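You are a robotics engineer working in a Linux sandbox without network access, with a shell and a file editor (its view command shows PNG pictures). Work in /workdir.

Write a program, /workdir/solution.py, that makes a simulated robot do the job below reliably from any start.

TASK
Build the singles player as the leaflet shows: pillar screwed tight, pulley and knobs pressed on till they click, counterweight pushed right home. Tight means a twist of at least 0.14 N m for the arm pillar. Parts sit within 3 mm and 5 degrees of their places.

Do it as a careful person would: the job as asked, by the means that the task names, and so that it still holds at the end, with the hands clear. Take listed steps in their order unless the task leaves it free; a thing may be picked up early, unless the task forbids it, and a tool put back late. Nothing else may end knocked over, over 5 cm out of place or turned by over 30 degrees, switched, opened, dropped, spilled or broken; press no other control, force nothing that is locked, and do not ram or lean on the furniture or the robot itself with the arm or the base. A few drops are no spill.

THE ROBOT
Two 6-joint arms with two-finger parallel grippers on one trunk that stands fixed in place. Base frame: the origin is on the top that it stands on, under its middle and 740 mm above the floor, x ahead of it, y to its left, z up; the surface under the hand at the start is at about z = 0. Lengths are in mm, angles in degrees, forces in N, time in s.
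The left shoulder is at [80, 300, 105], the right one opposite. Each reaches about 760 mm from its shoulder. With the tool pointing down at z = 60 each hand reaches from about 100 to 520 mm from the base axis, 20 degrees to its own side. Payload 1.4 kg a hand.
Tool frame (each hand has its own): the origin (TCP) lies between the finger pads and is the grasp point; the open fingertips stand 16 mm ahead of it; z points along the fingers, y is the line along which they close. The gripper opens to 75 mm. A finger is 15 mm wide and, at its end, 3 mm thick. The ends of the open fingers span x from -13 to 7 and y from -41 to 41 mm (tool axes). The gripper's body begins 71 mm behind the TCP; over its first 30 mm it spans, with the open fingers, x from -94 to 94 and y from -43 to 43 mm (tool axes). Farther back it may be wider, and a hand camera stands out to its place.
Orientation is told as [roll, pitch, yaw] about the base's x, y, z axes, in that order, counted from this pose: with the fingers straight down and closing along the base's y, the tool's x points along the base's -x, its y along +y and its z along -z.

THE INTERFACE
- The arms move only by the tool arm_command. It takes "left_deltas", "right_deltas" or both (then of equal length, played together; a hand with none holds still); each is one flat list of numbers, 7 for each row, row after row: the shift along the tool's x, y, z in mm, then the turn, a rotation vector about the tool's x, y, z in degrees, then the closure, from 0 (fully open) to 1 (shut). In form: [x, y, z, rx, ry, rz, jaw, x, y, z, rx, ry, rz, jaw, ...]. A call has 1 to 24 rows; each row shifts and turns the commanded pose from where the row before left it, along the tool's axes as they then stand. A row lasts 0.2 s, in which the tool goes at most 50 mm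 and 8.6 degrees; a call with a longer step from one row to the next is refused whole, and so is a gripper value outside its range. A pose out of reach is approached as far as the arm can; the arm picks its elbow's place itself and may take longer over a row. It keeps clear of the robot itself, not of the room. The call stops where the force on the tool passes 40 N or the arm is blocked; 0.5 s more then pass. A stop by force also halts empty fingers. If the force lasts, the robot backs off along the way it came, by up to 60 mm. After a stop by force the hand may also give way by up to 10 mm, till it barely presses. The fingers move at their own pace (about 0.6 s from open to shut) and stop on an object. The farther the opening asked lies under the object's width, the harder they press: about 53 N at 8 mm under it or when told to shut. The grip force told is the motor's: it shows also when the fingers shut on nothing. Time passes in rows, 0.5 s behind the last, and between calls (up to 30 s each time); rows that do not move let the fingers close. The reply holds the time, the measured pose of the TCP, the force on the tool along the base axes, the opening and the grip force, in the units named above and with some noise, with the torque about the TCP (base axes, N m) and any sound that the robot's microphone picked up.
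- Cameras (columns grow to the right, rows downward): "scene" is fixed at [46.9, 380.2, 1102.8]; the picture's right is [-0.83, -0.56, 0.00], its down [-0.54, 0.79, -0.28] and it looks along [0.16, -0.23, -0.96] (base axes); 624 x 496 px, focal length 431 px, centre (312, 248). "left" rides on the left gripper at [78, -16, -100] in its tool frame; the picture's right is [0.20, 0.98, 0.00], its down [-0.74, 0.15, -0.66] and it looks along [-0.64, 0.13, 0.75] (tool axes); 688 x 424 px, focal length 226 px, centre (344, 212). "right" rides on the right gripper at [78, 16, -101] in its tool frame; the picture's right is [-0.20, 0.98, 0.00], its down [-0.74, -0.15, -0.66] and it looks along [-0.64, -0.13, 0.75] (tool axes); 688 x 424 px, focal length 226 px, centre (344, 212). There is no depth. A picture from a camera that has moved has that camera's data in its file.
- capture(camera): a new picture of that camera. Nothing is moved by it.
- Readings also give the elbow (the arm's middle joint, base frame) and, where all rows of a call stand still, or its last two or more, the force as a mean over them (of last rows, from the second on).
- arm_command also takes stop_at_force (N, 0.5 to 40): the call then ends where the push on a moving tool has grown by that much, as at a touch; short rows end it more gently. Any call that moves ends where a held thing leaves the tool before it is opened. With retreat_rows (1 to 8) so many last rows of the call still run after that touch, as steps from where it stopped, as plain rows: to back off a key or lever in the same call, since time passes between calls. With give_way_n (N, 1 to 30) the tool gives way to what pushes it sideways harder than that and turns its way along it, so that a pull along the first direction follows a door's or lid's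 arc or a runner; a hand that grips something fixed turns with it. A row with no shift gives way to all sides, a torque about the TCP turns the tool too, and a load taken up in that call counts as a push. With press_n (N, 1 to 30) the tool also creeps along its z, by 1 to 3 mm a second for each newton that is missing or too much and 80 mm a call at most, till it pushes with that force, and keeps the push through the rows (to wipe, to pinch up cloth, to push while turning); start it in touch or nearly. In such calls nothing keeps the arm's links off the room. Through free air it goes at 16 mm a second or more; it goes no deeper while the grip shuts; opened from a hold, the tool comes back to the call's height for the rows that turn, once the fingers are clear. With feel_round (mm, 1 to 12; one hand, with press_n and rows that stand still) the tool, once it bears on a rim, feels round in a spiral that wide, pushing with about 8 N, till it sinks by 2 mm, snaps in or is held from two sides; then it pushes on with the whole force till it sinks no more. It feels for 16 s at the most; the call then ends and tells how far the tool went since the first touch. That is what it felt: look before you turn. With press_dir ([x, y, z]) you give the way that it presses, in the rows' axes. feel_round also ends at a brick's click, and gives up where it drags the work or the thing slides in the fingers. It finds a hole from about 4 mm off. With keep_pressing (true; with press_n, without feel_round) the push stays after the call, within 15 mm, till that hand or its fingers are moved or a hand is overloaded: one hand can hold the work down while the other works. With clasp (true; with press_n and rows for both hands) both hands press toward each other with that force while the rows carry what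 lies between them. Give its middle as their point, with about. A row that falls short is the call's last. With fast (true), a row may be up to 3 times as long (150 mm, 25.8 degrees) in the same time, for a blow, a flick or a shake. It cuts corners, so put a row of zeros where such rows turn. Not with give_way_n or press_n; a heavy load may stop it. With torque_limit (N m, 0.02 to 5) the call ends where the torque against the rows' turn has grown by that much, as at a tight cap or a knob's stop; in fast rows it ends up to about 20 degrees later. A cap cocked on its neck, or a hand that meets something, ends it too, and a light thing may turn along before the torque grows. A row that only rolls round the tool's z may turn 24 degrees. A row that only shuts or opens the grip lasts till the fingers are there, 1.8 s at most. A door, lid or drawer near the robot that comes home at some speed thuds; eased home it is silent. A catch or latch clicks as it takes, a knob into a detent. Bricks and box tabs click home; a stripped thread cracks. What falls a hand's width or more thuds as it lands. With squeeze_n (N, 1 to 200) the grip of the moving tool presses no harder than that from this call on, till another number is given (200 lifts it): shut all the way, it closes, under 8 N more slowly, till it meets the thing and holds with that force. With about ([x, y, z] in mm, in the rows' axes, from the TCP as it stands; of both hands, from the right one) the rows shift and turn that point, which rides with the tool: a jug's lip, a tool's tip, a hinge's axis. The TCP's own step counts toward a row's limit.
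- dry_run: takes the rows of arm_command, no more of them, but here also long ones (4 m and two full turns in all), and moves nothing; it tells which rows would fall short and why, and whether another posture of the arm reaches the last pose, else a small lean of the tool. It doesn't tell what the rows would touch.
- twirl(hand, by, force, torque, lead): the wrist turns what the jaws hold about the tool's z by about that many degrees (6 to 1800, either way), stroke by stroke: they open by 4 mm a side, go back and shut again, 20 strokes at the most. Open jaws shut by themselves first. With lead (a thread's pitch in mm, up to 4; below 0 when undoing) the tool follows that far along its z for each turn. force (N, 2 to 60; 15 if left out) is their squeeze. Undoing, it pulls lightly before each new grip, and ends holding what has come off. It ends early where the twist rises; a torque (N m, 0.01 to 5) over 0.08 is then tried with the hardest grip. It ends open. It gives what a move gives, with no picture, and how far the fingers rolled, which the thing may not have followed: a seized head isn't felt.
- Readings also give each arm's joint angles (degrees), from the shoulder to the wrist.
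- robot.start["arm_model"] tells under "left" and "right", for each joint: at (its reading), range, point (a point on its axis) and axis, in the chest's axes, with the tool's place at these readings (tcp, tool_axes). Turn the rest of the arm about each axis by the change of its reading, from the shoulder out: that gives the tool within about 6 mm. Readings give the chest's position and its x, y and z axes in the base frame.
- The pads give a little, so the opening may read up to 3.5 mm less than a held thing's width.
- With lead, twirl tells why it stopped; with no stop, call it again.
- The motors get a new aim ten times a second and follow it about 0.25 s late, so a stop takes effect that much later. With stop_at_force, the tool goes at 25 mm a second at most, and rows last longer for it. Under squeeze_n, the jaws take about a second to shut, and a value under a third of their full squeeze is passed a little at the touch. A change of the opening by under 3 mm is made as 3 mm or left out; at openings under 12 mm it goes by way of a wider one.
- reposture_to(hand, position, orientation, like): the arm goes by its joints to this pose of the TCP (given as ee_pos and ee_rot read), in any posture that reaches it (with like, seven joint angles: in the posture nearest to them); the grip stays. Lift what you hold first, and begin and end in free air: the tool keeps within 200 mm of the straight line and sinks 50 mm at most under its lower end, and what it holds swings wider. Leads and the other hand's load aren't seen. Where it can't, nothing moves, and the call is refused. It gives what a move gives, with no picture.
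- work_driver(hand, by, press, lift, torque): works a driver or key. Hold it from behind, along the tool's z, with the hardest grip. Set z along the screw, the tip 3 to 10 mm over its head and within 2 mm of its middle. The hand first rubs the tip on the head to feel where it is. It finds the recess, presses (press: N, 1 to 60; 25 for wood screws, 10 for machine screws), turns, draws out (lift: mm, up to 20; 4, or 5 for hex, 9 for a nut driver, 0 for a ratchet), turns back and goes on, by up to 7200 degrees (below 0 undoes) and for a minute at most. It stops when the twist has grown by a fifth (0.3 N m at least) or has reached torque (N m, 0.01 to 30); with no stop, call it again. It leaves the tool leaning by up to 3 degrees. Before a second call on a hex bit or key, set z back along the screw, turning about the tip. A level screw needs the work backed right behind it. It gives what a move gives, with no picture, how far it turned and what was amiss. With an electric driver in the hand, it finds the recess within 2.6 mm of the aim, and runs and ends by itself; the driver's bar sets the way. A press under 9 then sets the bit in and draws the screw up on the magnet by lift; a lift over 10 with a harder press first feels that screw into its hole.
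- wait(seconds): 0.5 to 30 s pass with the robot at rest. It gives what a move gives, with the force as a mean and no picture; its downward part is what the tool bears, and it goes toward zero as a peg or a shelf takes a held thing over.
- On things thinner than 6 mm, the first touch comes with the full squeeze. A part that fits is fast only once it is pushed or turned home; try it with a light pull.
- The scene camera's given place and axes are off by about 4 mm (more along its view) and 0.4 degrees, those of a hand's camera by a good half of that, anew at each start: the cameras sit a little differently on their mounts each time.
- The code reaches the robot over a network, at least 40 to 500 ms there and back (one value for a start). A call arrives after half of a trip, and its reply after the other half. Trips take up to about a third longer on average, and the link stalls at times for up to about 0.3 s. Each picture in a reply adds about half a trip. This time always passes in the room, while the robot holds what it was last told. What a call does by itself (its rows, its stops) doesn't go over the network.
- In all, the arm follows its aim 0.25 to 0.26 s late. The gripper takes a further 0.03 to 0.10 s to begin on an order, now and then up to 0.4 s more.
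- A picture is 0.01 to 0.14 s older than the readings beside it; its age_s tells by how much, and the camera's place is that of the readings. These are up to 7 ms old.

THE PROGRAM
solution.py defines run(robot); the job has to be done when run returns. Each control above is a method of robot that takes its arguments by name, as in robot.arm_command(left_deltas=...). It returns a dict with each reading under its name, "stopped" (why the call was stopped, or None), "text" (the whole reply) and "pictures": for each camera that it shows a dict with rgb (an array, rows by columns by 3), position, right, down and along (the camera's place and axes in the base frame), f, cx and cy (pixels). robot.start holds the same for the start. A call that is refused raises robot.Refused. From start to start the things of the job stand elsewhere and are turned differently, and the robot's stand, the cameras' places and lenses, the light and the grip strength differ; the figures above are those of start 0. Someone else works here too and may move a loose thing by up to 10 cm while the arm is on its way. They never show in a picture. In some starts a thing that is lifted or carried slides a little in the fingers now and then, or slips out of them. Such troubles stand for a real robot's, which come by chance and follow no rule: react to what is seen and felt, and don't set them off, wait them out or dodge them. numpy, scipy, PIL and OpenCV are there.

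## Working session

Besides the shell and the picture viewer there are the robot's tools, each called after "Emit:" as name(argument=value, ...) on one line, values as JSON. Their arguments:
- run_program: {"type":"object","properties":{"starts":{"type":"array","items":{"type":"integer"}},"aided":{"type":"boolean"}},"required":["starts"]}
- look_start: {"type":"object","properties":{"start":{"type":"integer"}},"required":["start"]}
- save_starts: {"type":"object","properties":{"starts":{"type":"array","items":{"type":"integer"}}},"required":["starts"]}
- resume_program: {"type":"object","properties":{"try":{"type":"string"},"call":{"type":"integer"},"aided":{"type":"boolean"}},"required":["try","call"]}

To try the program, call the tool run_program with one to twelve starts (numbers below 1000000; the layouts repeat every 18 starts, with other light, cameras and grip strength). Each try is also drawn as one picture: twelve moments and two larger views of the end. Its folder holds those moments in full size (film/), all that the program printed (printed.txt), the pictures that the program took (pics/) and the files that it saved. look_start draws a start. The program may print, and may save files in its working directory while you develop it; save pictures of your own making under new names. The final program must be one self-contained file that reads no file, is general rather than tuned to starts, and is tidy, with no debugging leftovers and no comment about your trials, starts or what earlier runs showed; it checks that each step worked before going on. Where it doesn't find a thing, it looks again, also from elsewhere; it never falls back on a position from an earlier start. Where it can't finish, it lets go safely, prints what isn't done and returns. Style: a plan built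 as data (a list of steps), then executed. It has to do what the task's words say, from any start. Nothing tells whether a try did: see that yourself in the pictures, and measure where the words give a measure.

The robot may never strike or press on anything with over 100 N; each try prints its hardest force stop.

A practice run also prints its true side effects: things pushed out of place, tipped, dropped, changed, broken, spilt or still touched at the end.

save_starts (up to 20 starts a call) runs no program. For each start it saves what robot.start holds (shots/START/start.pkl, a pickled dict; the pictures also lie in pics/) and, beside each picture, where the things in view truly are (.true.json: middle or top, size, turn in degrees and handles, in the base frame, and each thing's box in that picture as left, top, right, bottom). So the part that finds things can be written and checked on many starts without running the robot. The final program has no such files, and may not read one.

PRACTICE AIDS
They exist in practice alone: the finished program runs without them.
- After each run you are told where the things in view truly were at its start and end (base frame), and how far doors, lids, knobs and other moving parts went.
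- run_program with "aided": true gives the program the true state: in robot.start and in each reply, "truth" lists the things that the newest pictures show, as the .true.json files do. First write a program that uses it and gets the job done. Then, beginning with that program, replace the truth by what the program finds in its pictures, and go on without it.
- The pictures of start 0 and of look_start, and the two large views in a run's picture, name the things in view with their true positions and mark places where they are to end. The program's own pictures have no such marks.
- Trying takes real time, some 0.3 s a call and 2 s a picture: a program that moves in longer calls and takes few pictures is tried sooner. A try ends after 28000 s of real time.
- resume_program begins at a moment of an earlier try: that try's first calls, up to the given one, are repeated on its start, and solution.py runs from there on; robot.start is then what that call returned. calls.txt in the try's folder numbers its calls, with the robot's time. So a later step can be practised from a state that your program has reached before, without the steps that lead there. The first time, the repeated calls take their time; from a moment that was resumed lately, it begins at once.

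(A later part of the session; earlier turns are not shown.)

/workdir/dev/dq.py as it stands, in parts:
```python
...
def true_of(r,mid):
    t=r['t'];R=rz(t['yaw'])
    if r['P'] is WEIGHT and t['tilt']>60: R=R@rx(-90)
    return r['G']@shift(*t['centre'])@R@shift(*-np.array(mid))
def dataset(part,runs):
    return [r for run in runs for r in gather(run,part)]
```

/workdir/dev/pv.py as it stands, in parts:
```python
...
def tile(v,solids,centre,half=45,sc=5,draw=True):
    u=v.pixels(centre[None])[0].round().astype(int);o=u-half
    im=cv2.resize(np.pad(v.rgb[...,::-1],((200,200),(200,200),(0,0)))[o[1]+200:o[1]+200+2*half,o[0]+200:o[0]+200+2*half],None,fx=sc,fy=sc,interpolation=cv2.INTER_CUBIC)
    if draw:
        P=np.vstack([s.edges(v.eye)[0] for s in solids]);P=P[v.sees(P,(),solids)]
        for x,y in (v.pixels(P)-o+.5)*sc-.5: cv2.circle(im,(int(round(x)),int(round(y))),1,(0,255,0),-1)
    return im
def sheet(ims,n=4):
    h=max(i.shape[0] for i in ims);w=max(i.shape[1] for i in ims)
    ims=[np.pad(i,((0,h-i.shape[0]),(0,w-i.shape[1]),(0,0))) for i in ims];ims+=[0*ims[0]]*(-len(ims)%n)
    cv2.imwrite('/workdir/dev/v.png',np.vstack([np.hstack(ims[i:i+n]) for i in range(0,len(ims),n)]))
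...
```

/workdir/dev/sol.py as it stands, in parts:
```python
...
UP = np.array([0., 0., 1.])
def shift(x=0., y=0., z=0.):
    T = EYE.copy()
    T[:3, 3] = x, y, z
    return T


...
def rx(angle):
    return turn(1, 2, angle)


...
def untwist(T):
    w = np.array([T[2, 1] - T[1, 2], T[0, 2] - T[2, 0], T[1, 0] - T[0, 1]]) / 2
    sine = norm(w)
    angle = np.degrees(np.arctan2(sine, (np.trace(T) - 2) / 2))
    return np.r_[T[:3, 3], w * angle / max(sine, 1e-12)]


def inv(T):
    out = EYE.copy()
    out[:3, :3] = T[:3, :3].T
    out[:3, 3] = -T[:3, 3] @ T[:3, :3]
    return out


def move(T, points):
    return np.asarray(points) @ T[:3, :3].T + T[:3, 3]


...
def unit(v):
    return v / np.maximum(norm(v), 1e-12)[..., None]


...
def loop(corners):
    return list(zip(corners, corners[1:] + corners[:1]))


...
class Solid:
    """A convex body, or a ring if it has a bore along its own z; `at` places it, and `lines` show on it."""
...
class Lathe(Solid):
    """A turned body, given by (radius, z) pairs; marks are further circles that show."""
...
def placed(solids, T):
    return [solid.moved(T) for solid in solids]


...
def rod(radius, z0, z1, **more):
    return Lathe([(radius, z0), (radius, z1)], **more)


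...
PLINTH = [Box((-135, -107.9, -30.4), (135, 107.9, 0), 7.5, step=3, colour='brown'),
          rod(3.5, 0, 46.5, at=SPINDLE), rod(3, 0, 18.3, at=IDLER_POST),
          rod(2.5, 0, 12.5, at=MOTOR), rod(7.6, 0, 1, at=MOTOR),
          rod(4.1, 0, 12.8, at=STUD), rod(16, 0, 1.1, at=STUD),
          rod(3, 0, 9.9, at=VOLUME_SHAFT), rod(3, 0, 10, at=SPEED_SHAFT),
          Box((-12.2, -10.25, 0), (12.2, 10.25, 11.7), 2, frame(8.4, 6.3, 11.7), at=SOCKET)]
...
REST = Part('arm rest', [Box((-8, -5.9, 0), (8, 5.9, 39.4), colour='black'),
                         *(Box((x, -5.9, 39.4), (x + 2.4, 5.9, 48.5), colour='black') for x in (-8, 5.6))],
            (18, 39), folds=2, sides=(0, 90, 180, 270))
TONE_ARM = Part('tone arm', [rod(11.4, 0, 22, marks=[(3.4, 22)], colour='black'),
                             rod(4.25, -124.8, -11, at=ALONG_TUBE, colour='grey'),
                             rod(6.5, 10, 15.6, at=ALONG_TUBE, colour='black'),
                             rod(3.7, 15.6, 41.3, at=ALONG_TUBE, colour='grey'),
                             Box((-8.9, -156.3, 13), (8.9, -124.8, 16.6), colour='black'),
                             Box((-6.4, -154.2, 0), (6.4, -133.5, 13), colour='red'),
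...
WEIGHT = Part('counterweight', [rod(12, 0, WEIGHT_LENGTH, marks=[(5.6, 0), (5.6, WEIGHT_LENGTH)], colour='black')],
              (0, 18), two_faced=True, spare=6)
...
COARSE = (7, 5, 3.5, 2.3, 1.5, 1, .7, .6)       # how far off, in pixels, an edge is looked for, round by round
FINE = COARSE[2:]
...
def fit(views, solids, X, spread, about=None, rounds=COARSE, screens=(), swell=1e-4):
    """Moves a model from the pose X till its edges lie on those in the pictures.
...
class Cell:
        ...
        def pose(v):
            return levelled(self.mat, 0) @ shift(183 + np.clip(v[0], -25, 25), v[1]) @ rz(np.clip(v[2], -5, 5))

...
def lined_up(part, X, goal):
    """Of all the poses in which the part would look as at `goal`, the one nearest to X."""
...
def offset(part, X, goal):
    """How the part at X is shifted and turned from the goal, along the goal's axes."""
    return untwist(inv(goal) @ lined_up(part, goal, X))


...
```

View /workdir/dev/v.png

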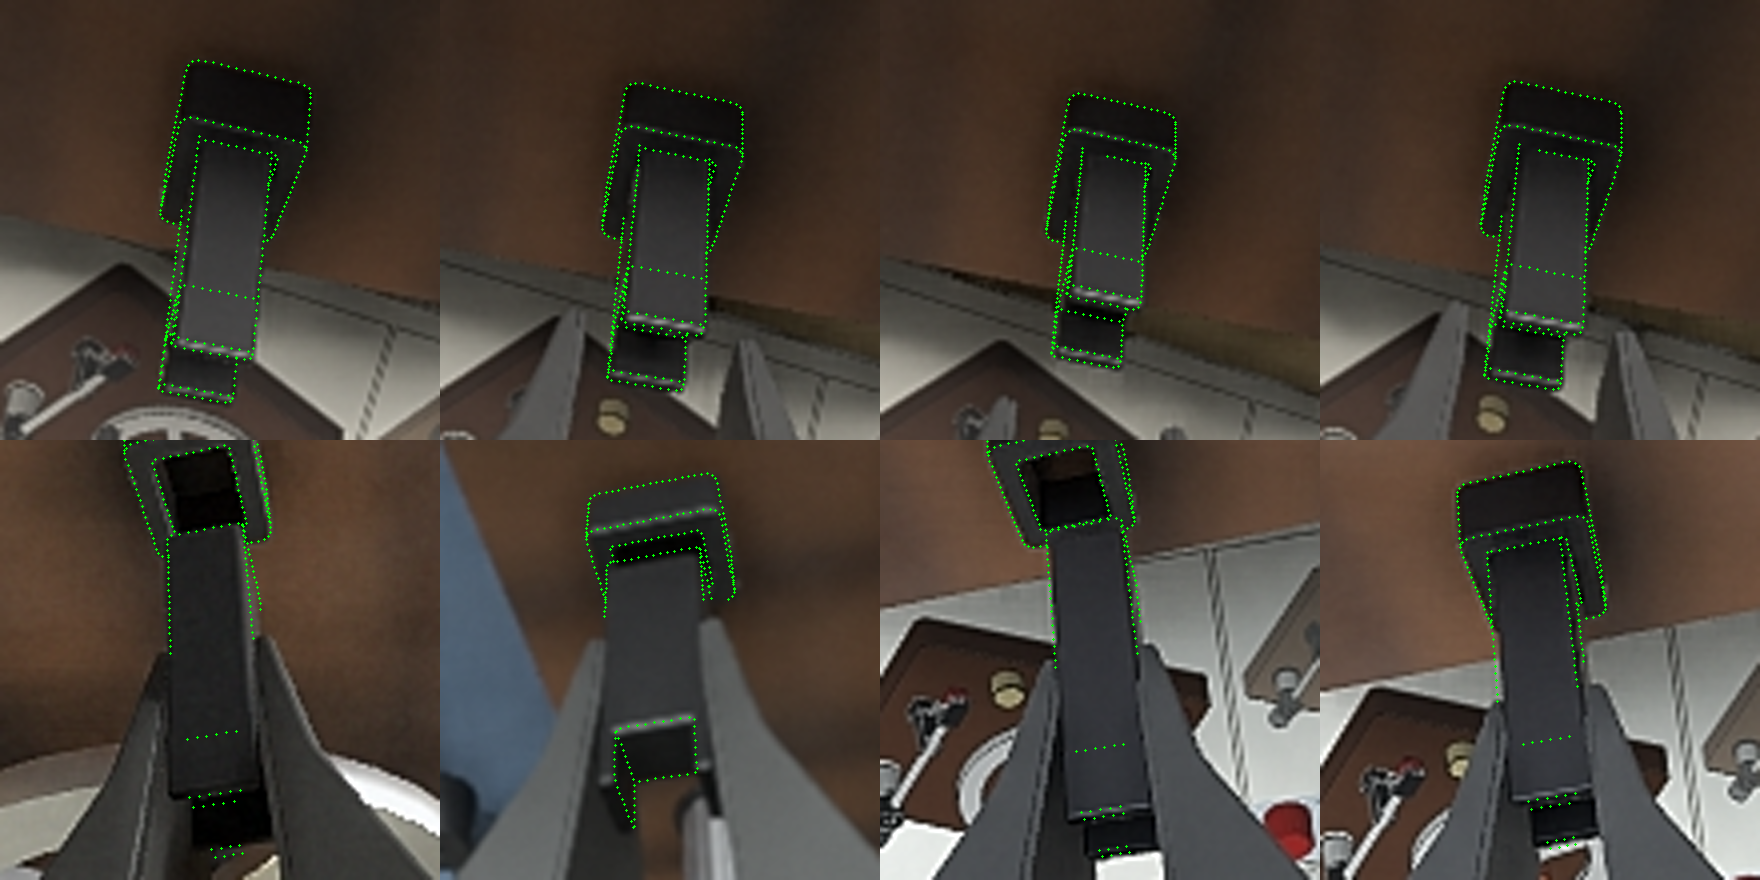

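```bash
cd /workdir/dev; cat > r3.py <<'E'
from dq import *
import itertools
def block(low,high,**more): return Solid(list(itertools.product(*zip(low,high))),**more)
def extruded(outline,y):
    return [*(line for side in (y,-y) for line in loop([(x,side,z) for x,z in outline])),*(((x,y,z),(x,-y,z)) for x,z in outline)]
def rest(a,b,h,s,f,z0):
    U=[(-a,z0),(a,z0),(a,h),(s,h),(s,f),(-s,f),(-s,h),(-a,h)]
    return [block((-a,-b,z0),(a,b,f),lines=extruded(U,b),colour='black'),block((-a,-b,f),(-s,b,h),colour='black'),block((s,-b,f),(a,b,h),colour='black')]
def arm(r,h,b,rt,zt,rs,end,c,rc):
    A=shift(0,0,zt)@rx(-90)
    return [Lathe([(r,0),(r,h-c),(r-c,h)],[(b,h)],colour='black') if c>.15 else rod(r,0,h,marks=[(b,h)],colour='black'),rod(rt,-124.8,-8,at=A,colour='grey'),rod(rc,10,15.6,at=A,colour='black'),rod(rs,15.6,end,at=A,colour='grey'),*TONE_ARM.solids[4:]]
def weight(r,l,b,c):
    return [Lathe([(r-c,0),(r,c),(r,l-c),(r-c,l)],[(b,0),(b,l)],colour='black') if c>.15 else rod(r,0,l,marks=[(b,0),(b,l)],colour='black')]
M={'rest':(REST,rest,[8,5.9,48,5.6,39.4,0],(0,0,24),(36,37,38,40,41,42,43)),
   'arm':(TONE_ARM,arm,[11.4,22,3.4,4.25,12,3.7,41.3,0,6.5],(6.1-1.05,-57.3,11),(38,40,41,43)),
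   'weight':(WEIGHT,weight,[12,18.3,5.6,0],(0,0,9.15),(38,41))}
def samples(name):
    part,make,x0,mid,runs=M[name];D=dataset(part,['020_start%d'%s for s in runs]);S=[]
    for r in D:
        if r['kind'] not in ('both','check') or r['sup']<.6 or r['t']['tilt']%90>1: continue
        X=true_of(r,mid);rel=untwist(inv(r['seat'])@lined_up(part,r['seat'],X)) if 0 else offset(part,X,r['seat'])
        seated=r['kind']=='check' and abs(rel[2])<1.2
        if seated: X=r['seat']
        r['X'],r['sp'],r['scr'],r['seated']=X,((.25,.25,.1,.4,.4,.7) if seated else (.6,.6,.35,.8,.8,.7)),placed(PLINTH,r['plinth'])[:1]+r['asm']+placed(PLINTH[-1:],r['plinth'])*(part is REST),seated
        S.append(r)
    return S
if __name__=='__main__':
  name=sys.argv[1];part,make,x0,mid,runs=M[name];S=samples(name)
  A=[r for r in S if r['kind']=='check'];B=[r for r in S if r['kind']=='both'];S=A[::1+len(A)//8]+B[::1+len(B)//12];print(len(A),len(B),len(S))
  def cost(x):
    so=make(*x);return -np.mean([fit([r['view']],so,r['X'],r['sp'],shift(*r['X'][:3,3]),(1,.7,.5),r['scr']).support for r in S])
  x=np.array(x0,float);best=c0=cost(x)
  for step in (.4,.2,.2,.1):
    for k in range(len(x)):
        for s in (step,-step):
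            while True:
                y=x.copy();y[k]+=s
                try: c=cost(y)
                except Exception: break
                if c<best-3e-4: x,best=y,c
                else: break
    print(name,x0,'->',x.round(2),round(-c0,3),round(-best,3),flush=True)
E
(time python3 r3.py rest) > /tmp/a.txt 2>&1 & (time python3 r3.py arm; python3 r3.py weight) > /tmp/b.txt 2>&1; wait; cat /tmp/a.txt /tmp/b.txt; grep -h -A12 '"tone arm"' /workdir/shots/0/pics/*scene.true.json | head -30
```

```text
15 29 18
rest [8, 5.9, 48, 5.6, 39.4, 0] -> [ 7.6  5.5 48.   5.6 39.   0. ] 0.646 0.677
rest [8, 5.9, 48, 5.6, 39.4, 0] -> [ 7.8  5.5 48.   5.6 39.2  0. ] 0.646 0.681
rest [8, 5.9, 48, 5.6, 39.4, 0] -> [ 7.8  5.5 48.   5.6 39.2  0. ] 0.646 0.681
rest [8, 5.9, 48, 5.6, 39.4, 0] -> [ 7.8  5.5 48.   5.6 39.2  0. ] 0.646 0.681

real	0m32.827s
user	0m31.098s
sys	0m1.200s
4 63 15
arm [11.4, 22, 3.4, 4.25, 12, 3.7, 41.3, 0, 6.5] -> [11.8  21.2   4.2   4.65 12.    4.1  40.9   0.    6.9 ] 0.641 0.698
arm [11.4, 22, 3.4, 4.25, 12, 3.7, 41.3, 0, 6.5] -> [11.8  22.    4.    4.65 12.2   4.1  41.1   0.2   7.1 ] 0.641 0.721
arm [11.4, 22, 3.4, 4.25, 12, 3.7, 41.3, 0, 6.5] -> [11.8  22.    4.    4.45 12.2   4.3  41.1   0.2   7.1 ] 0.641 0.722
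arm [11.4, 22, 3.4, 4.25, 12, 3.7, 41.3, 0, 6.5] -> [11.9  22.    4.    4.55 12.    4.3  41.1   0.2   7.1 ] 0.641 0.726

real	1m0.410s
user	0m58.296s
sys	0m1.432s
8 6 10
weight [12, 18.3, 5.6, 0] -> [11.6 18.3  5.2  0. ] 0.652 0.71
weight [12, 18.3, 5.6, 0] -> [11.4 18.3  5.2  0. ] 0.652 0.711
weight [12, 18.3, 5.6, 0] -> [11.4 18.3  5.2  0. ] 0.652 0.711
weight [12, 18.3, 5.6, 0] -> [11.5 18.3  5.3  0. ] 0.652 0.715
{"time_s": 0.0, "things": [{"name": "walnut plinth", "centre": [340.0, 160.0, 51.0], "size": [270.0, 216.0, 86.0], "yaw": -90.0, "tilt": 0, "foot_top_z": [8.0, 94.0], "box": [206, 174, 331, 289]}, {"name": "brass bearing", "centre": [196.0, 175.0, 11.0], "size": [28.0, 27.0, 10.0], "yaw": 63.0, "tilt": 30, "foot_top_z": [-2.0, 25.0], "box": [306, 267, 318, 278]}, {"name": "platter hub", "centre": [140.0, 534.0, 10.0], "size": [52.0, 52.0, 20.0], "yaw": -26.0, "tilt": 0, "foot_top_z": [0.0, 20.0], "box": [235, 397, 258, 420]}, {"name": "idler wheel", "centre": [207.0, -134.0, 17.0], "size": [34.0, 32.0, 17.0], "yaw": 159.0, "tilt": 0, "foot_top_z": [8.0, 25.0], "box": [365, 171, 378, 185]}, {"name": "spoked platter", "centre": [418.0, 526.0, 13.0], "size": [172.0, 172.0, 10.0], "yaw": 24.0, "tilt": 0, "foot_top_z": [8.0, 18.0], "box": [122, 304, 193, 375]}, {"name": "singles adapter", "centre": [146.0, 47.0, 7.0], "size": [37.0, 35.0, 14.0], "yaw": -59.0, "tilt": 0, "foot_top_z": [0.0, 14.0], "box": [347, 237, 362, 252]}, {"name": "arm rest", "centre": [450.0, -185.0, 32.0], "size": [16.0, 12.0, 48.0], "yaw": -90.0, "tilt": 0, "foot_top_z": [8.0, 57.0], "box": [305, 110, 312, 125]}, {"name": "tone arm", "centre": [358.0, -39.0, 19.0], "size": [33.0, 198.0, 22.0], "yaw": -90.0, "tilt": 0, "foot_top_z": [8.0, 30.0], "box": [275, 158, 338, 199]}, {"name": "counterweight",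 "centre": [355.0, -115.0, 23.0], "size": [24.0, 24.0, 18.0], "yaw": -90.0, "tilt": 90, "foot_top_z": [11.0, 35.0], "box": [318, 150, 328, 160]}, {"name": "motor pulley", "centre": [190.0, 457.0, 8.0], "size": [16.0, 16.0, 16.0], "yaw": -87.0, "tilt": 0, "foot_top_z": [0.0, 16.0], "box": [245, 365, 253, 372]}, {"name": "arm pillar", "centre": [492.0, -108.0, 21.0], "size": [26.0, 26.0, 54.0], "yaw": 32.0, "tilt": 90, "foot_top_z": [8.0, 34.0], "box": [270, 127, 290, 138]}, {"name": "speed knob", "centre": [337.0, -229.0, 17.0], "size": [20.0, 20.0, 18.0], "yaw": -25.0, "tilt": 0, "foot_top_z": [8.0, 26.0], "box": [347, 125, 354, 134]}, {"name": "volume knob", "centre": [287.0, -237.0, 17.0], "size": [28.0, 28.0, 18.0], "yaw": 62.0, "tilt": 0, "foot_top_z": [8.0, 26.0], "box": [362, 130, 372, 142]}, {"name": "blue work mat", "centre": [355.0, 160.0, 7.0], "size": [820.0, 310.0, 14.0], "yaw": -90.0, "tilt": 0, "foot_top_z": [0.0, 14.0], "box": [120, 98, 394, 405]}, {"name": "singles player leaflet", "centre": [644.0, 170.0, 133.0], "size": [420.0, 193.0, 265.0], "yaw": -90.0, "tilt": 0, "foot_top_z": [0.0, 265.0], "box": [57, 54, 251, 263]}]}
```

```bash
cd /workdir/dev; cat > r4.py <<'E'
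from r3 import *
def ev(name,x,S):
    part,make,x0,mid,runs=M[name];so=make(*x);E=[];C=[];W=[]
    for r in S:
        v=r['view'];T=r['tool'];fx=unit(T[:3,0]*(1,1,0));fy=np.cross(UP,fx)
        if r['kind']=='both':
            f=fit([v],so,r['X'],(6,2,6,.1,.1,.1),T,screens=r['scr']);e=(f.pose-r['X'])[:3,3];E.append((e@fx,e@fy,e[2],f.support))
            g=fit([v],so,r['X'],(6,1.5,6,2,8,2),T,screens=r['scr'],swell=.005);W.append((*untwist(inv(T)@g.pose@inv(r['X'])@T)[3:],g.support-f.support))
        else:
            f=fit([v],so,r['X'],(.8,.8,4,1,1,3),r['X'],screens=r['scr'],swell=.01);C.append((*untwist(inv(r['X'])@f.pose)[:3],f.support))
    print(name,x,'\n   held',np.mean(E,0),np.std(E,0),'swing',np.mean(W,0),np.std(W,0),'\n   check',np.mean(C,0),np.std(C,0))
if __name__=='__main__':
  name=sys.argv[1];S=samples(name)
  for x in eval(sys.argv[2]): ev(name,x,S)
E
python3 r4.py rest "[[8,5.9,48,5.6,39.4,0],[7.8,5.5,48,5.6,39.2,0],[7.8,5.7,48,5.6,39.2,0],[8,5.7,47.8,5.4,39.2,0]]" > /tmp/a.txt & python3 r4.py arm "[[11.4,22,3.4,4.25,12,3.7,41.3,0,6.5],[11.9,22,4,4.55,12,4.3,41.1,0,7],[11.9,22,4,4.4,12,4.3,41.1,0,7],[12,22,4,4.5,12,4.2,41.1,0.3,7]]"; python3 r4.py weight "[[12,18.3,5.6,0],[11.5,18.3,5.3,0],[11.8,18,5.3,.5]]"; wait; cat /tmp/a.txt
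```

```text
arm [11.4, 22, 3.4, 4.25, 12, 3.7, 41.3, 0, 6.5] 
   held [4.52 0.32 3.25 0.76] [0.81 0.65 0.62 0.05] swing [-0.23  0.76 -0.03  0.01] [0.59 0.66 0.45 0.02] 
   check [ 0.01 -1.24  1.24  0.78] [0.15 0.06 0.3  0.03]
arm [11.9, 22, 4, 4.55, 12, 4.3, 41.1, 0, 7] 
   held [0.25 1.11 0.09 0.78] [0.69 0.47 0.69 0.05] swing [ 0.67  0.57 -0.08  0.01] [0.46 0.64 0.47 0.01] 
   check [ 0.18 -0.04 -0.22  0.78] [0.02 0.11 0.23 0.03]
arm [11.9, 22, 4, 4.4, 12, 4.3, 41.1, 0, 7] 
   held [1.48 0.91 1.06 0.77] [0.75 0.49 0.65 0.05] swing [ 0.16  1.12 -0.11  0.02] [0.51 0.65 0.5  0.02] 
   check [ 0.17 -0.33 -0.01  0.77] [0.02 0.11 0.24 0.03]
arm [12, 22, 4, 4.5, 12, 4.2, 41.1, 0.3, 7] 
   held [0.46 1.07 0.33 0.78] [0.68 0.46 0.72 0.04] swing [ 0.51  0.7  -0.09  0.01] [0.43 0.68 0.49 0.01] 
   check [ 0.18 -0.04 -0.13  0.76] [0.01 0.11 0.22 0.03]
weight [12, 18.3, 5.6, 0] 
   held [-1.79  1.05 -2.03  0.76] [1.93 0.21 1.3  0.05] swing [ 0.38 -1.23  0.1   0.01] [0.08 0.78 0.22 0.01] 
   check [ 0.85  0.7  -0.14  0.66] [0.05 0.1  0.03 0.08]
weight [11.5, 18.3, 5.3, 0] 
   held [0.63 0.58 0.51 0.76] [1.41 0.16 0.78 0.05] swing [ 0.24 -0.13  0.33  0.  ] [0.08 0.9  0.31 0.  ] 
   check [ 0.77 -0.08 -0.56  0.67] [0.06 0.03 0.06 0.08]
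weight [11.8, 18, 5.3, 0.5] 
   held [1.23 0.47 1.09 0.73] [1.38 0.13 0.7  0.05] swing [ 0.12 -1.22 -0.04  0.01] [0.09 0.97 0.24 0.01] 
   check [ 0.73 -0.19 -0.52  0.63] [0.05 0.05 0.1  0.08]
rest [8, 5.9, 48, 5.6, 39.4, 0] 
   held [-0.51 -0.02 -0.69  0.73] [3.74 0.58 2.   0.04] swing [ 0.31  3.47  0.78 -0.03] [1.53 5.02 1.22 0.1 ] 
   check [ 0.26 -0.05 -0.76  0.69] [0.3  0.32 0.48 0.19]
rest [7.8, 5.5, 48, 5.6, 39.2, 0] 
   held [ 1.21 -0.16  0.61  0.73] [3.77 0.56 1.88 0.05] swing [-0.13  2.65  0.75 -0.03] [1.26 5.53 1.17 0.08] 
   check [-0.19 -0.15 -0.04  0.7 ] [0.24 0.16 0.39 0.19]
rest [7.8, 5.7, 48, 5.6, 39.2, 0] 
   held [ 0.89 -0.13  0.35  0.73] [3.7  0.57 1.87 0.04] swing [ 0.08  3.13  0.69 -0.04] [1.51 5.66 1.26 0.1 ] 
   check [ 0.03 -0.13 -0.27  0.7 ] [0.21 0.2  0.33 0.19]
rest [8, 5.7, 47.8, 5.4, 39.2, 0] 
   held [ 0.61 -0.12  0.35  0.72] [3.63 0.54 1.8  0.05] swing [ 0.33  3.15  0.7  -0.03] [1.3  4.89 1.32 0.09] 
   check [ 0.08 -0.08 -0.21  0.7 ] [0.22 0.26 0.4  0.19]
```

```bash
cd /workdir/dev; cat > r5.py <<'E'
from r3 import *
S=samples('rest');so=rest(7.8,5.7,48,5.6,39.2,0);ims=[]
for r in S:
    v=r['view'];T=r['tool'];fx=unit(T[:3,0]*(1,1,0));fy=np.cross(UP,fx)
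    if r['kind']=='both':
        o=[]
        for sp,rounds,sw in (((6,2,6,.1,.1,.1),COARSE,1e-4),((6,2,6,.1,.1,.1),FINE,1e-4),((2.5,1,2.5,.1,.1,.1),FINE,.012)):
            f=fit([v],so,r['X'],sp,T,screens=r['scr'],rounds=rounds,swell=sw);e=(f.pose-r['X'])[:3,3];o+=[np.round((e@fx,e@fy,e[2],f.support),1)]
        print(r['run'][-2:],r['n'],*o,round(np.degrees(np.arcsin(T[2,0]))))
        f=fit([v],so,r['X'],(6,2,6,.1,.1,.1),T,screens=r['scr'])
        if abs(o[0][0])>3 and len(ims)<8: ims.append(tile(v,placed(so,f.pose),move(r['X'],(0,0,20)),half=55,sc=4))
    else:
        f=fit([v],so,r['X'],(.8,.8,4,1,1,3),r['X'],screens=r['scr'],swell=.01);print('   check',r['run'][-2:],r['n'],untwist(inv(r['X'])@f.pose).round(1),round(f.support,2))
sheet(ims)
E
python3 r5.py
```

```text
36 464 [-0.3  0.7 -1.   0.7] [-0.3  0.7 -1.1  0.7] [ 0.1  0.6 -0.7  0.7] -15
36 524 [-0.3  0.2 -0.5  0.7] [-0.3  0.2 -0.5  0.7] [-0.1  0.2 -0.3  0.7] -16
   check 36 549 [0. 0. 0. 0. 0. 0.] 0.0
37 573 [-0.7 -0.5 -0.4  0.8] [-0.6 -0.5 -0.4  0.8] [-0.2 -0.5 -0.2  0.8] -30
37 579 [-2.9 -1.5 -0.4  0.8] [-2.9 -1.5 -0.4  0.8] [-1.6 -1.3  0.2  0.8] -31
   check 37 594 [ 0.3 -0.2 -0.3  0.1  0.1 -0.2] 0.78
   check 37 596 [ 0.1 -0.3 -0.6 -0.1  0.   0.1] 0.74
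   check 37 644 [ 0.1  0.   0.2  0.2 -0.1 -1. ] 0.74
   check 37 646 [ 0.2 -0.2 -0.7 -0.  -0.  -1.1] 0.76
37 662 [-0.2 -0.1 -0.5  0.7] [-0.2 -0.1 -0.5  0.7] [-1.5 -0.4 -1.2  0.7] -15
   check 37 678 [ 0.1 -0.1 -0.1 -0.  -0.4 -0.1] 0.77
   check 37 680 [ 0.2  0.  -0.6  0.1  0.  -0. ] 0.76
   check 37 710 [ 0.2 -0.3  0.3 -0.  -0.6 -0.6] 0.76
   check 37 712 [ 0.  -0.3 -0.5  0.   0.  -0.6] 0.73
38 788 [-0.6  0.1 -0.3  0.7] [-0.6  0.1 -0.3  0.7] [-0.4  0.1 -0.1  0.7] -7
38 802 [-1.2  0.5 -0.5  0.7] [-1.2  0.5 -0.5  0.7] [-0.8  0.4 -0.1  0.7] -7
38 807 [ 0.1 -0.2  0.9  0.7] [ 0.1 -0.2  1.   0.7] [-0.2 -0.1  0.7  0.7] -6
38 820 [-1.6  0.4 -0.8  0.7] [-1.6  0.4 -0.8  0.7] [-1.1  0.3 -0.2  0.7] -7
38 823 [0.  0.6 0.6 0.7] [0.  0.6 0.6 0.7] [-0.2  0.5  0.3  0.6] -6
   check 38 834 [ 0.2  0.2 -0.6 -0.6 -0.3 -0.8] 0.61
40 1197 [-0.3  0.3 -0.8  0.8] [-0.3  0.3 -0.8  0.8] [-0.   0.2 -0.5  0.8] -15
40 1200 [ 0.1  0.6 -0.4  0.7] [ 0.1  0.6 -0.4  0.7] [ 0.3  0.5 -0.3  0.7] -15
   check 40 1212 [ 0.1 -0.2  0.  -0.   0.  -0.8] 0.79
   check 41 509 [-0.3  0.2 -0.4 -0.3 -0.1 -0.1] 0.78
42 552 [ 2.9 -0.5  1.9  0.8] [ 2.9 -0.5  1.8  0.8] [ 1.3 -0.2  0.6  0.8] -23
42 574 [-0.6  0.3 -0.8  0.7] [-0.6  0.3 -0.8  0.7] [-0.2  0.2 -0.6  0.7] -24
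42 586 [ 5.7 -0.4  2.9  0.7] [ 5.7 -0.4  2.9  0.7] [ 3.2 -0.   0.8  0.7] -23
42 605 [ 5.5 -0.3  1.9  0.7] [ 5.5 -0.3  1.9  0.7] [-0.3  0.4  0.3  0.7] -23
42 614 [17.  -1.5  8.   0.6] [ 2.5 -0.2  2.1  0.7] [0.5 0.  1.1 0.7] -23
42 629 [ 3.1 -0.7  1.9  0.8] [ 2.9 -0.7  1.8  0.8] [ 0.5 -0.2  0.9  0.8] -28
   check 42 681 [-0.4 -0.6 -0.1 -0.3  0.2  0.7] 0.76
   check 42 683 [-0.4 -0.3 -0.  -0.5 -0.5  0.3] 0.75
42 697 [ 2.3 -1.   1.1  0.8] [ 2.3 -1.   1.1  0.8] [-0.7 -0.3 -0.4  0.8] -23
42 702 [ 2.8 -0.8  1.8  0.7] [ 2.8 -0.8  1.8  0.7] [ 0.3 -0.3  0.4  0.7] -23
42 716 [-3.1  0.3 -2.6  0.8] [-3.1  0.3 -2.7  0.8] [-1.  -0.  -0.6  0.8] -24
42 724 [-2.1  0.3 -1.4  0.7] [-2.1  0.3 -1.4  0.7] [-1.2  0.2 -0.8  0.7] -22
42 742 [-0.4  0.5 -0.4  0.7] [-0.4  0.5 -0.4  0.7] [-0.1  0.4 -0.2  0.7] -24
42 750 [-1.3 -0.1 -0.8  0.7] [-1.3 -0.1 -0.8  0.7] [-0.9 -0.2 -0.5  0.7] -22
42 761 [-1.  -0.4 -0.3  0.8] [-1.1 -0.4 -0.4  0.8] [-0.8 -0.4 -0.1  0.8] -23
42 807 [ 1.9 -0.2  1.   0.8] [ 1.9 -0.2  0.9  0.8] [ 0.9 -0.1  0.5  0.8] -24
42 818 [ 1.3 -0.3  1.1  0.8] [ 1.3 -0.3  1.   0.8] [ 0.2 -0.1  0.5  0.8] -22
43 465 [-0.7  0.  -0.5  0.7] [-0.7  0.  -0.5  0.7] [-0.5 -0.  -0.2  0.7] -8
43 468 [ 0.2  0.  -0.3  0.8] [ 0.2  0.  -0.3  0.8] [ 0.3  0.  -0.2  0.8] -7
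   check 43 480 [ 0.2  0.  -0.7 -0.2  0.2  1. ] 0.78
```

View /workdir/dev/v.png

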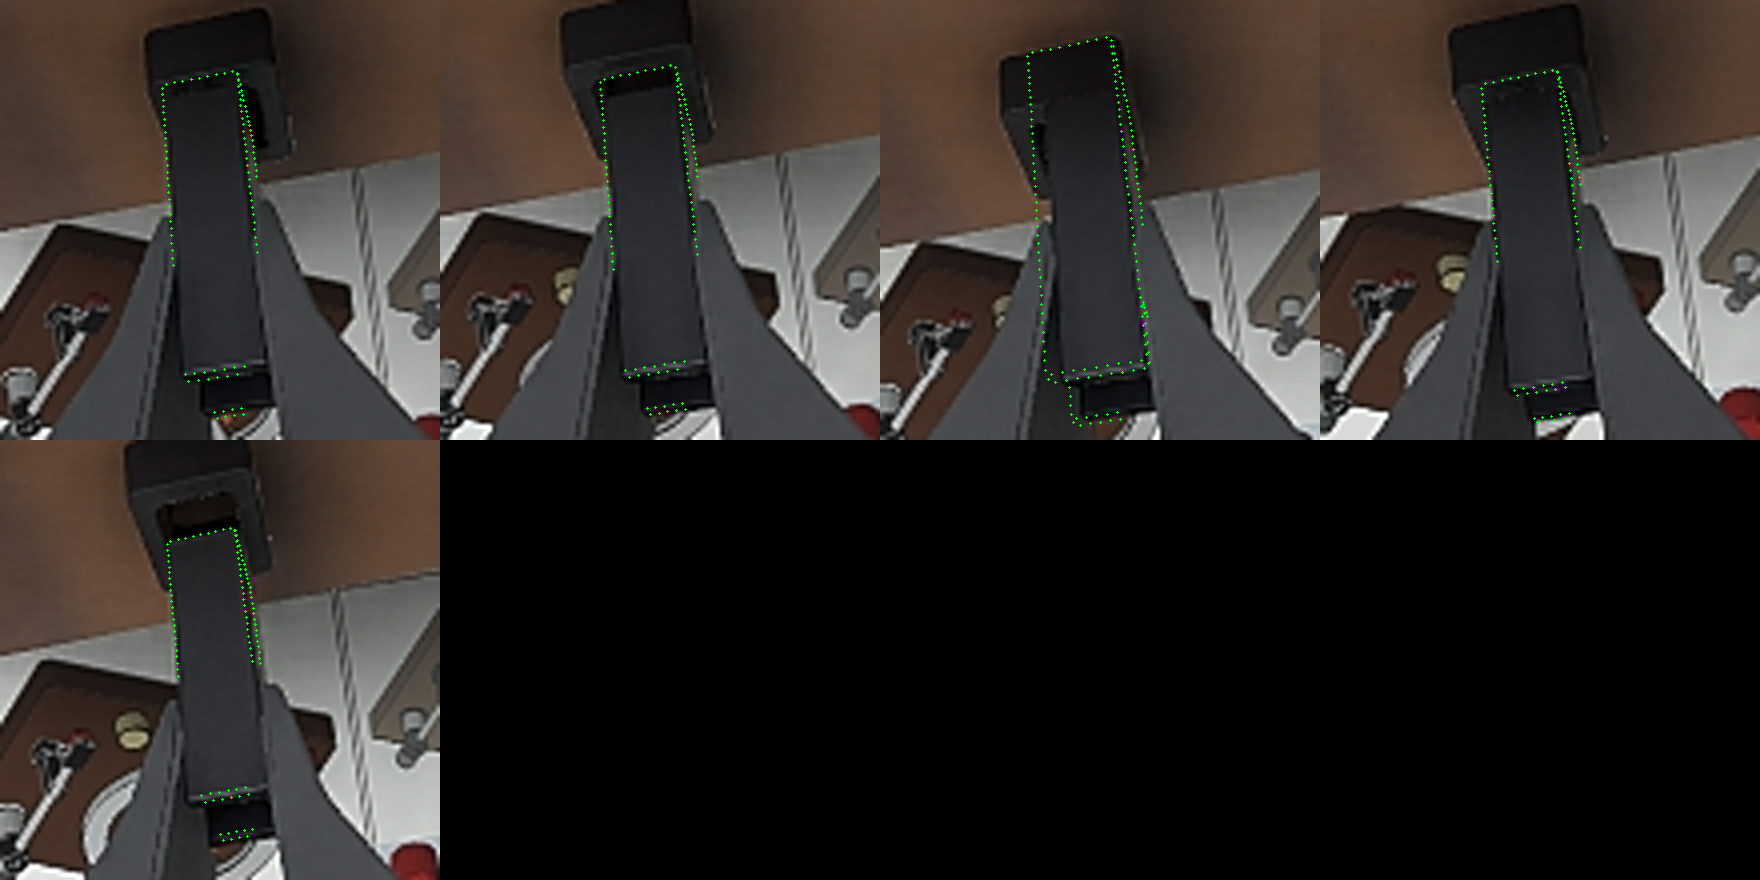

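```bash
cd /workdir; f() { grep -v -E "head pan, tilt: \[[0-9., -]*\]$" runs/020_start$1/log.txt | awk "/checkpoint.*built $2\$/{f=1} /checkpoint.*built $(($2+1))\$/{f=0} f" | cut -c1-190; }; echo == 40 arm; f 40 8 | grep -n -E "TROUBLE|check|study|find|plan|enter" | head -24; echo == 40 pillar; f 40 6 | grep -v -E "stroke|creep" | head -36; echo == 45; f 45 6 | head -24
```

```text
== 40 arm
1:== checkpoint 1212: built 8
2:[1212 t1537] plan tone arm left final cost [0.1 0.1] q [44. 47. 60. 57. 95. 17.] [34. 37. 61. 66. 95. 13.]
3:[1217 t1553] study arm merit [0.78 0.7 ] change [ 0.2 -1.1  0.   0.   0.  -0.4] at [415. -35.  19.] 0  TRUE [358.0, -39.0, 19.0] yaw -90.0 tilt 0
13:[1237 t1596] enter 27.8 of 24
21:[1252 t1630] enter 27.9 of 24
29:[1275 t1672] enter 28.0 of 24
37:[1301 t1717] enter 27.6 of 24
45:[1318 t1753] enter 27.5 of 24
53:[1342 t1797] enter 27.5 of 24
54:[1344 t1799] TROUBLE tone arm the tone arm does not go on
58:[1356 t1816] study arm merit [0.12 0.16] change [0. 0. 0. 0. 0. 0.] at [415. -37.  19.] 0  TRUE rel[-1.  14.4 10. ] yaw -85.0 tilt 15
59:[1356 t1816] TROUBLE tone arm the tone arm is not where it was
60:[1369 t1858] find tone arm 4 0.47 [464.  72.  57.] 180  TRUE rel[-1.  14.4 10. ] yaw -85.0 tilt 15
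61:[1402 t1952] find tone arm 14 0.56 [537. 262.  11.] 180  TRUE rel[-1.  14.4 10. ] yaw -85.0 tilt 15
62:[1445 t2112] find tone arm 14 0.39 [464.  66.  57.] 0  TRUE rel[-1.  14.4 10. ] yaw -85.0 tilt 15
63:[1481 t2235] find tone arm 14 0.38 [ 356. -115.   22.] 180  TRUE rel[-1.  14.4 10. ] yaw -85.0 tilt 15
64:[1481 t2235] find volume knob 14 0.87 [ 322. -163.   17.] 0  TRUE [323.0, -162.0, 17.0] yaw -177.0 tilt 0
65:[1481 t2235] find speed knob 14 0.88 [ 372. -236.   17.] 0  TRUE [373.0, -235.0, 17.0] yaw 126.0 tilt 0
66:[1481 t2235] find counterweight 14 0.81 [ 355. -116.   23.] 90  TRUE [355.0, -115.0, 23.0] yaw -90.0 tilt 90
67:[1519 t2356] find tone arm 14 0.48 [472. 202.  19.] 0  TRUE rel[-1.  14.4 10. ] yaw -85.0 tilt 15
68:[1519 t2356] TROUBLE tone arm the tone arm is nowhere to be seen
69:[1531 t2417] find tone arm 4 0.5 [544. 157.  11.] 90  TRUE rel[-1.  14.4 10. ] yaw -85.0 tilt 15
70:[1570 t2544] find tone arm 14 0.48 [ -23. -430.   11.] 90  TRUE rel[-1.  14.4 10. ] yaw -85.0 tilt 15
71:[1605 t2660] find tone arm 14 0.38 [440.  24.  19.] 0  TRUE rel[-1.  14.4 10. ] yaw -85.0 tilt 15
== 40 pillar
== checkpoint 383: built 6
[530 t585] plan arm pillar right to [149. -11.  13.] cost [0.8 0.3] q [ 29.  33.  84.  52. 120.  95.] [ 74.  -1. 132.  25. 103.  25.]
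[534 t650] study pillar merit [0.69 0.78] change [ 0.  -0.5  0.  -0.3  0.   0. ] at [ 484. -125.   21.] 90  TRUE [489.0, -135.0, 21.0] yaw 57.0 tilt 90
[539 t658] grasp right lean 33 width -1.9 miss [ 0.3  0.2  0.3 -0.3 -0.9 -0.1]
[541 t659]   held sup 0.83 175 slid [ 0.5 -0.3  1.8  0.   0.   0. ] 
[545 t668]   held sup 0.81 176 slid [ 0.8 -0.1  1.2  0.   0.   0. ] 
    [549] push 3 short 0.1 miss [-0.8 -0.2  1.1  0.  -0.4  0.1] f [-2.  0.  8.] 
[553 t678] study pillar merit [0.74 0.78] change [ 0.  -0.2 -0.1 -0.4  0.   0. ] at [161.   1.  13.] 90  TRUE [167.0, 8.0, 13.0] yaw 135.0 tilt 90
[698 t678] plan arm pillar left to [100.   0.   4.] cost [0.2 4.5] q [ 63.   7. 121.  41.  62. -73.] [ 59.  35. 100.  71.  54.  48.]
[702 t739] study pillar merit [0.62 0.62] change [ 0.  -0.4 -4.9 -0.2  0.   0. ] at [157.  -2.  13.] 90  TRUE [167.0, 8.0, 13.0] yaw 135.0 tilt 90
[705 t745] grasp left lean 30 width -1.9 miss [-0.2  0.6  0.7  0.2  0.  -0.2]
[707 t747]   held sup 0.76 260 slid [ 0.5  0.7 -0.8  0.  -0.1  0. ] 
[711 t755]   held sup 0.77 258 slid [ 0.5  0.7 -0.7  0.  -0.1  0. ] 
    [714] push 3 short 2.7 miss [ 1.3  0.6 -2.3 -0.1 -0.3  0.1] f [-2.  2.  7.] 
[718 t764] study pillar merit [0.59 0.68] change [3.  3.8 0.  0.  0.  0. ] at [100.   4.  15.] 0  TRUE [100.0, 4.0, 27.0] yaw -24.0 tilt 0
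[799 t764] plan arm pillar left final cost [0. 0.] q [ 84.   6. 121.  37.  93.   6.] [35. 37. 67. 60. 89. -6.]
[802 t796] study pillar merit [0.47 0.63] change [0. 0. 0. 0. 0. 0.] at [100.   4.  15.] 0  TRUE [100.0, 4.0, 27.0] yaw -24.0 tilt 0
[802 t796] TROUBLE arm pillar the arm pillar is not where it was
[817 t836] find arm pillar 4 0.46 [97. -2. 15.] 0  TRUE [100.0, 4.0, 27.0] yaw -24.0 tilt 0
[852 t934] find arm pillar 14 0.54 [560. 362.  13.] 90  TRUE [100.0, 4.0, 27.0] yaw -24.0 tilt 0
[889 t1048] find arm pillar 14 0.64 [98.  4. 15.] 0  TRUE [100.0, 4.0, 27.0] yaw -24.0 tilt 0
[929 t1048] plan arm pillar left final cost [0.1 0.1] q [ 85.  -1. 129.  28.  94.   7.] [34. 29. 81. 47. 89. -6.]
[934 t1084] study pillar merit [0.51 0.65] change [0. 0. 0. 0. 0. 0.] at [98.  4. 15.] 0  TRUE [100.0, 4.0, 27.0] yaw -24.0 tilt 0
[934 t1084] TROUBLE arm pillar the arm pillar is not where it was
[948 t1124] find arm pillar 4 0.62 [99.  4. 15.] 0  TRUE [100.0, 4.0, 27.0] yaw -24.0 tilt 0
[1029 t1124] plan arm pillar right final cost [0.1 0.2] q [ 78.   2. 126.  34.  79. -25.] [42. 49. 47. 64. 91.  5.]
[1032 t1160] study pillar merit [0.56 0.72] change [1.3 2.1 0.  0.  0.  0. ] at [101.   7.  15.] 0  TRUE [100.0, 4.0, 27.0] yaw -24.0 tilt 0
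[1035 t1166] grasp right lean 22 width -1.7 miss [-0.3 -0.5  1.1 -0.1  0.  -0.1]
[1037 t1168]   held sup 0.82 230 slid [-0.3 -0.3 -0.7  0.   0.   0. ] 
[1040 t1174]   held sup 0.82 231 slid [-0.3 -0.2 -0.6  0.   0.   0. ]  TRUE rel[ 0.9 -4.6 21. ] yaw -93.0 tilt 1
[1040 t1174]   seat sup [0.78] [ 1.5  1.3 -0.6  0.  -0.2 -0.2]
[1048 t1182]   held sup 0.8 231 slid [-0.3 -0.2 -0.8  0.   0.   0. ]  TRUE rel[-0.6  0.6 16. ] yaw -93.0 tilt 0
[1048 t1182]   seat sup [0.78] [ 0.9  0.2 -0.8  0.  -0.1 -0.1]
    [1056] push 4 short 2.7 miss [-1.5  0.4 -1.5  0.2 -0.1  0.2] f [-7. -6.  4.] 
[1056 t1210] enter 2.7 of 10.8
[1060 t1214]   seat sup [0.31 0.29 0.25 0.29 0.36 0.34 0.31] GONE
== 45
== checkpoint 381: built 6
[381 t691] plan arm pillar right final cost [0. 0.] q [  3.  -7. 132.  45.  79. -42.] [37. 32. 75. 60. 91.  6.]
[384 t702] study pillar merit [0.57 0.5 ] change [-6.  -3.7  0.   0.   0.   0. ] at [ 287. -290.   23.] 0  TRUE [470.0, -240.0, 21.0] yaw 102.0 tilt 90
[388 t707] grasp right lean 15 width 0.2 miss [-0.1 -0.1  0.8 -0.3 -0.2  0. ]
[390 t709]   held sup 0.49 310 slid [-16.   -2.8  26.4   2.8 -14.2   0.3] 
[392 t714]   held sup 0.6 237 slid [-11.7   0.4   6.   -3.6  22.9   1.5]  TRUE [470.0, -240.0, 21.0] yaw 102.0 tilt 90
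[392 t714]   seat sup [0.74] [ 0.4 -1.5 -0.1 -0.3 -0.4 -0.1]
    [395] creep 15.3 True short 15.6 lateral [ 0.2 -0.4 -0.1] rot [-0.1  0.3  0.1]
[396 t718]   held sup 0.56 278 slid [ -3.5   0.9   6.    4.1 -18.   -0.3]  TRUE [470.0, -240.0, 21.0] yaw 102.0 tilt 90
[396 t718]   seat sup [0.74] [ 0.7 -0.6  0.5  0.  -0.3 -0.2]
    [396] creep 8.3 True short 6.4 lateral [10.3  1.   0.6] rot [  7.5 -40.3  -2.5]
[396 t718] TROUBLE arm pillar the right arm cannot reach there
[399 t724]   held sup 0.46 254 slid [-3.9  2.4 -7.9  0.4  7.7 -0.1] 
    [406] push 3 short 8.6 miss [-4.4 -0.1 -7.5  0.3 -0.6 -0.2] f [ 1. -2.  8.] 
[410 t736] study pillar merit [0.52 0.47] change [0. 0. 0. 0. 0. 0.] at [ 288. -290.   23.] 0  TRUE [470.0, -240.0, 21.0] yaw 102.0 tilt 90
[410 t736] TROUBLE arm pillar the arm pillar is not where it was
[420 t757] find arm pillar 4 0.63 [ 296. -282.   23.] 0  TRUE [470.0, -240.0, 21.0] yaw 102.0 tilt 90
[420 t757] plan arm pillar right final cost [0. 0.] q [  4.  -6. 131.  45.  80. -40.] [37. 32. 75. 60. 91.  6.]
[423 t770] study pillar merit [0.56 0.49] change [0. 0. 0. 0. 0. 0.] at [ 296. -282.   23.] 0  TRUE [470.0, -240.0, 21.0] yaw 102.0 tilt 90
[423 t770] TROUBLE arm pillar the arm pillar is not where it was
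[434 t796] find arm pillar 4 0.69 [ 296. -283.   15.] 0  TRUE [470.0, -240.0, 21.0] yaw 102.0 tilt 90
[434 t796] plan arm pillar right final cost [0. 0.] q [  4.  -6. 132.  42.  98.  33.] [37. 32. 75. 60. 91.  6.]
[436 t805] study pillar merit [0.56 0.48] change [0. 0. 0. 0. 0. 0.] at [ 296. -283.   15.] 0  TRUE [470.0, -240.0, 21.0] yaw 102.0 tilt 90
[436 t805] TROUBLE arm pillar the arm pillar is not where it was
```

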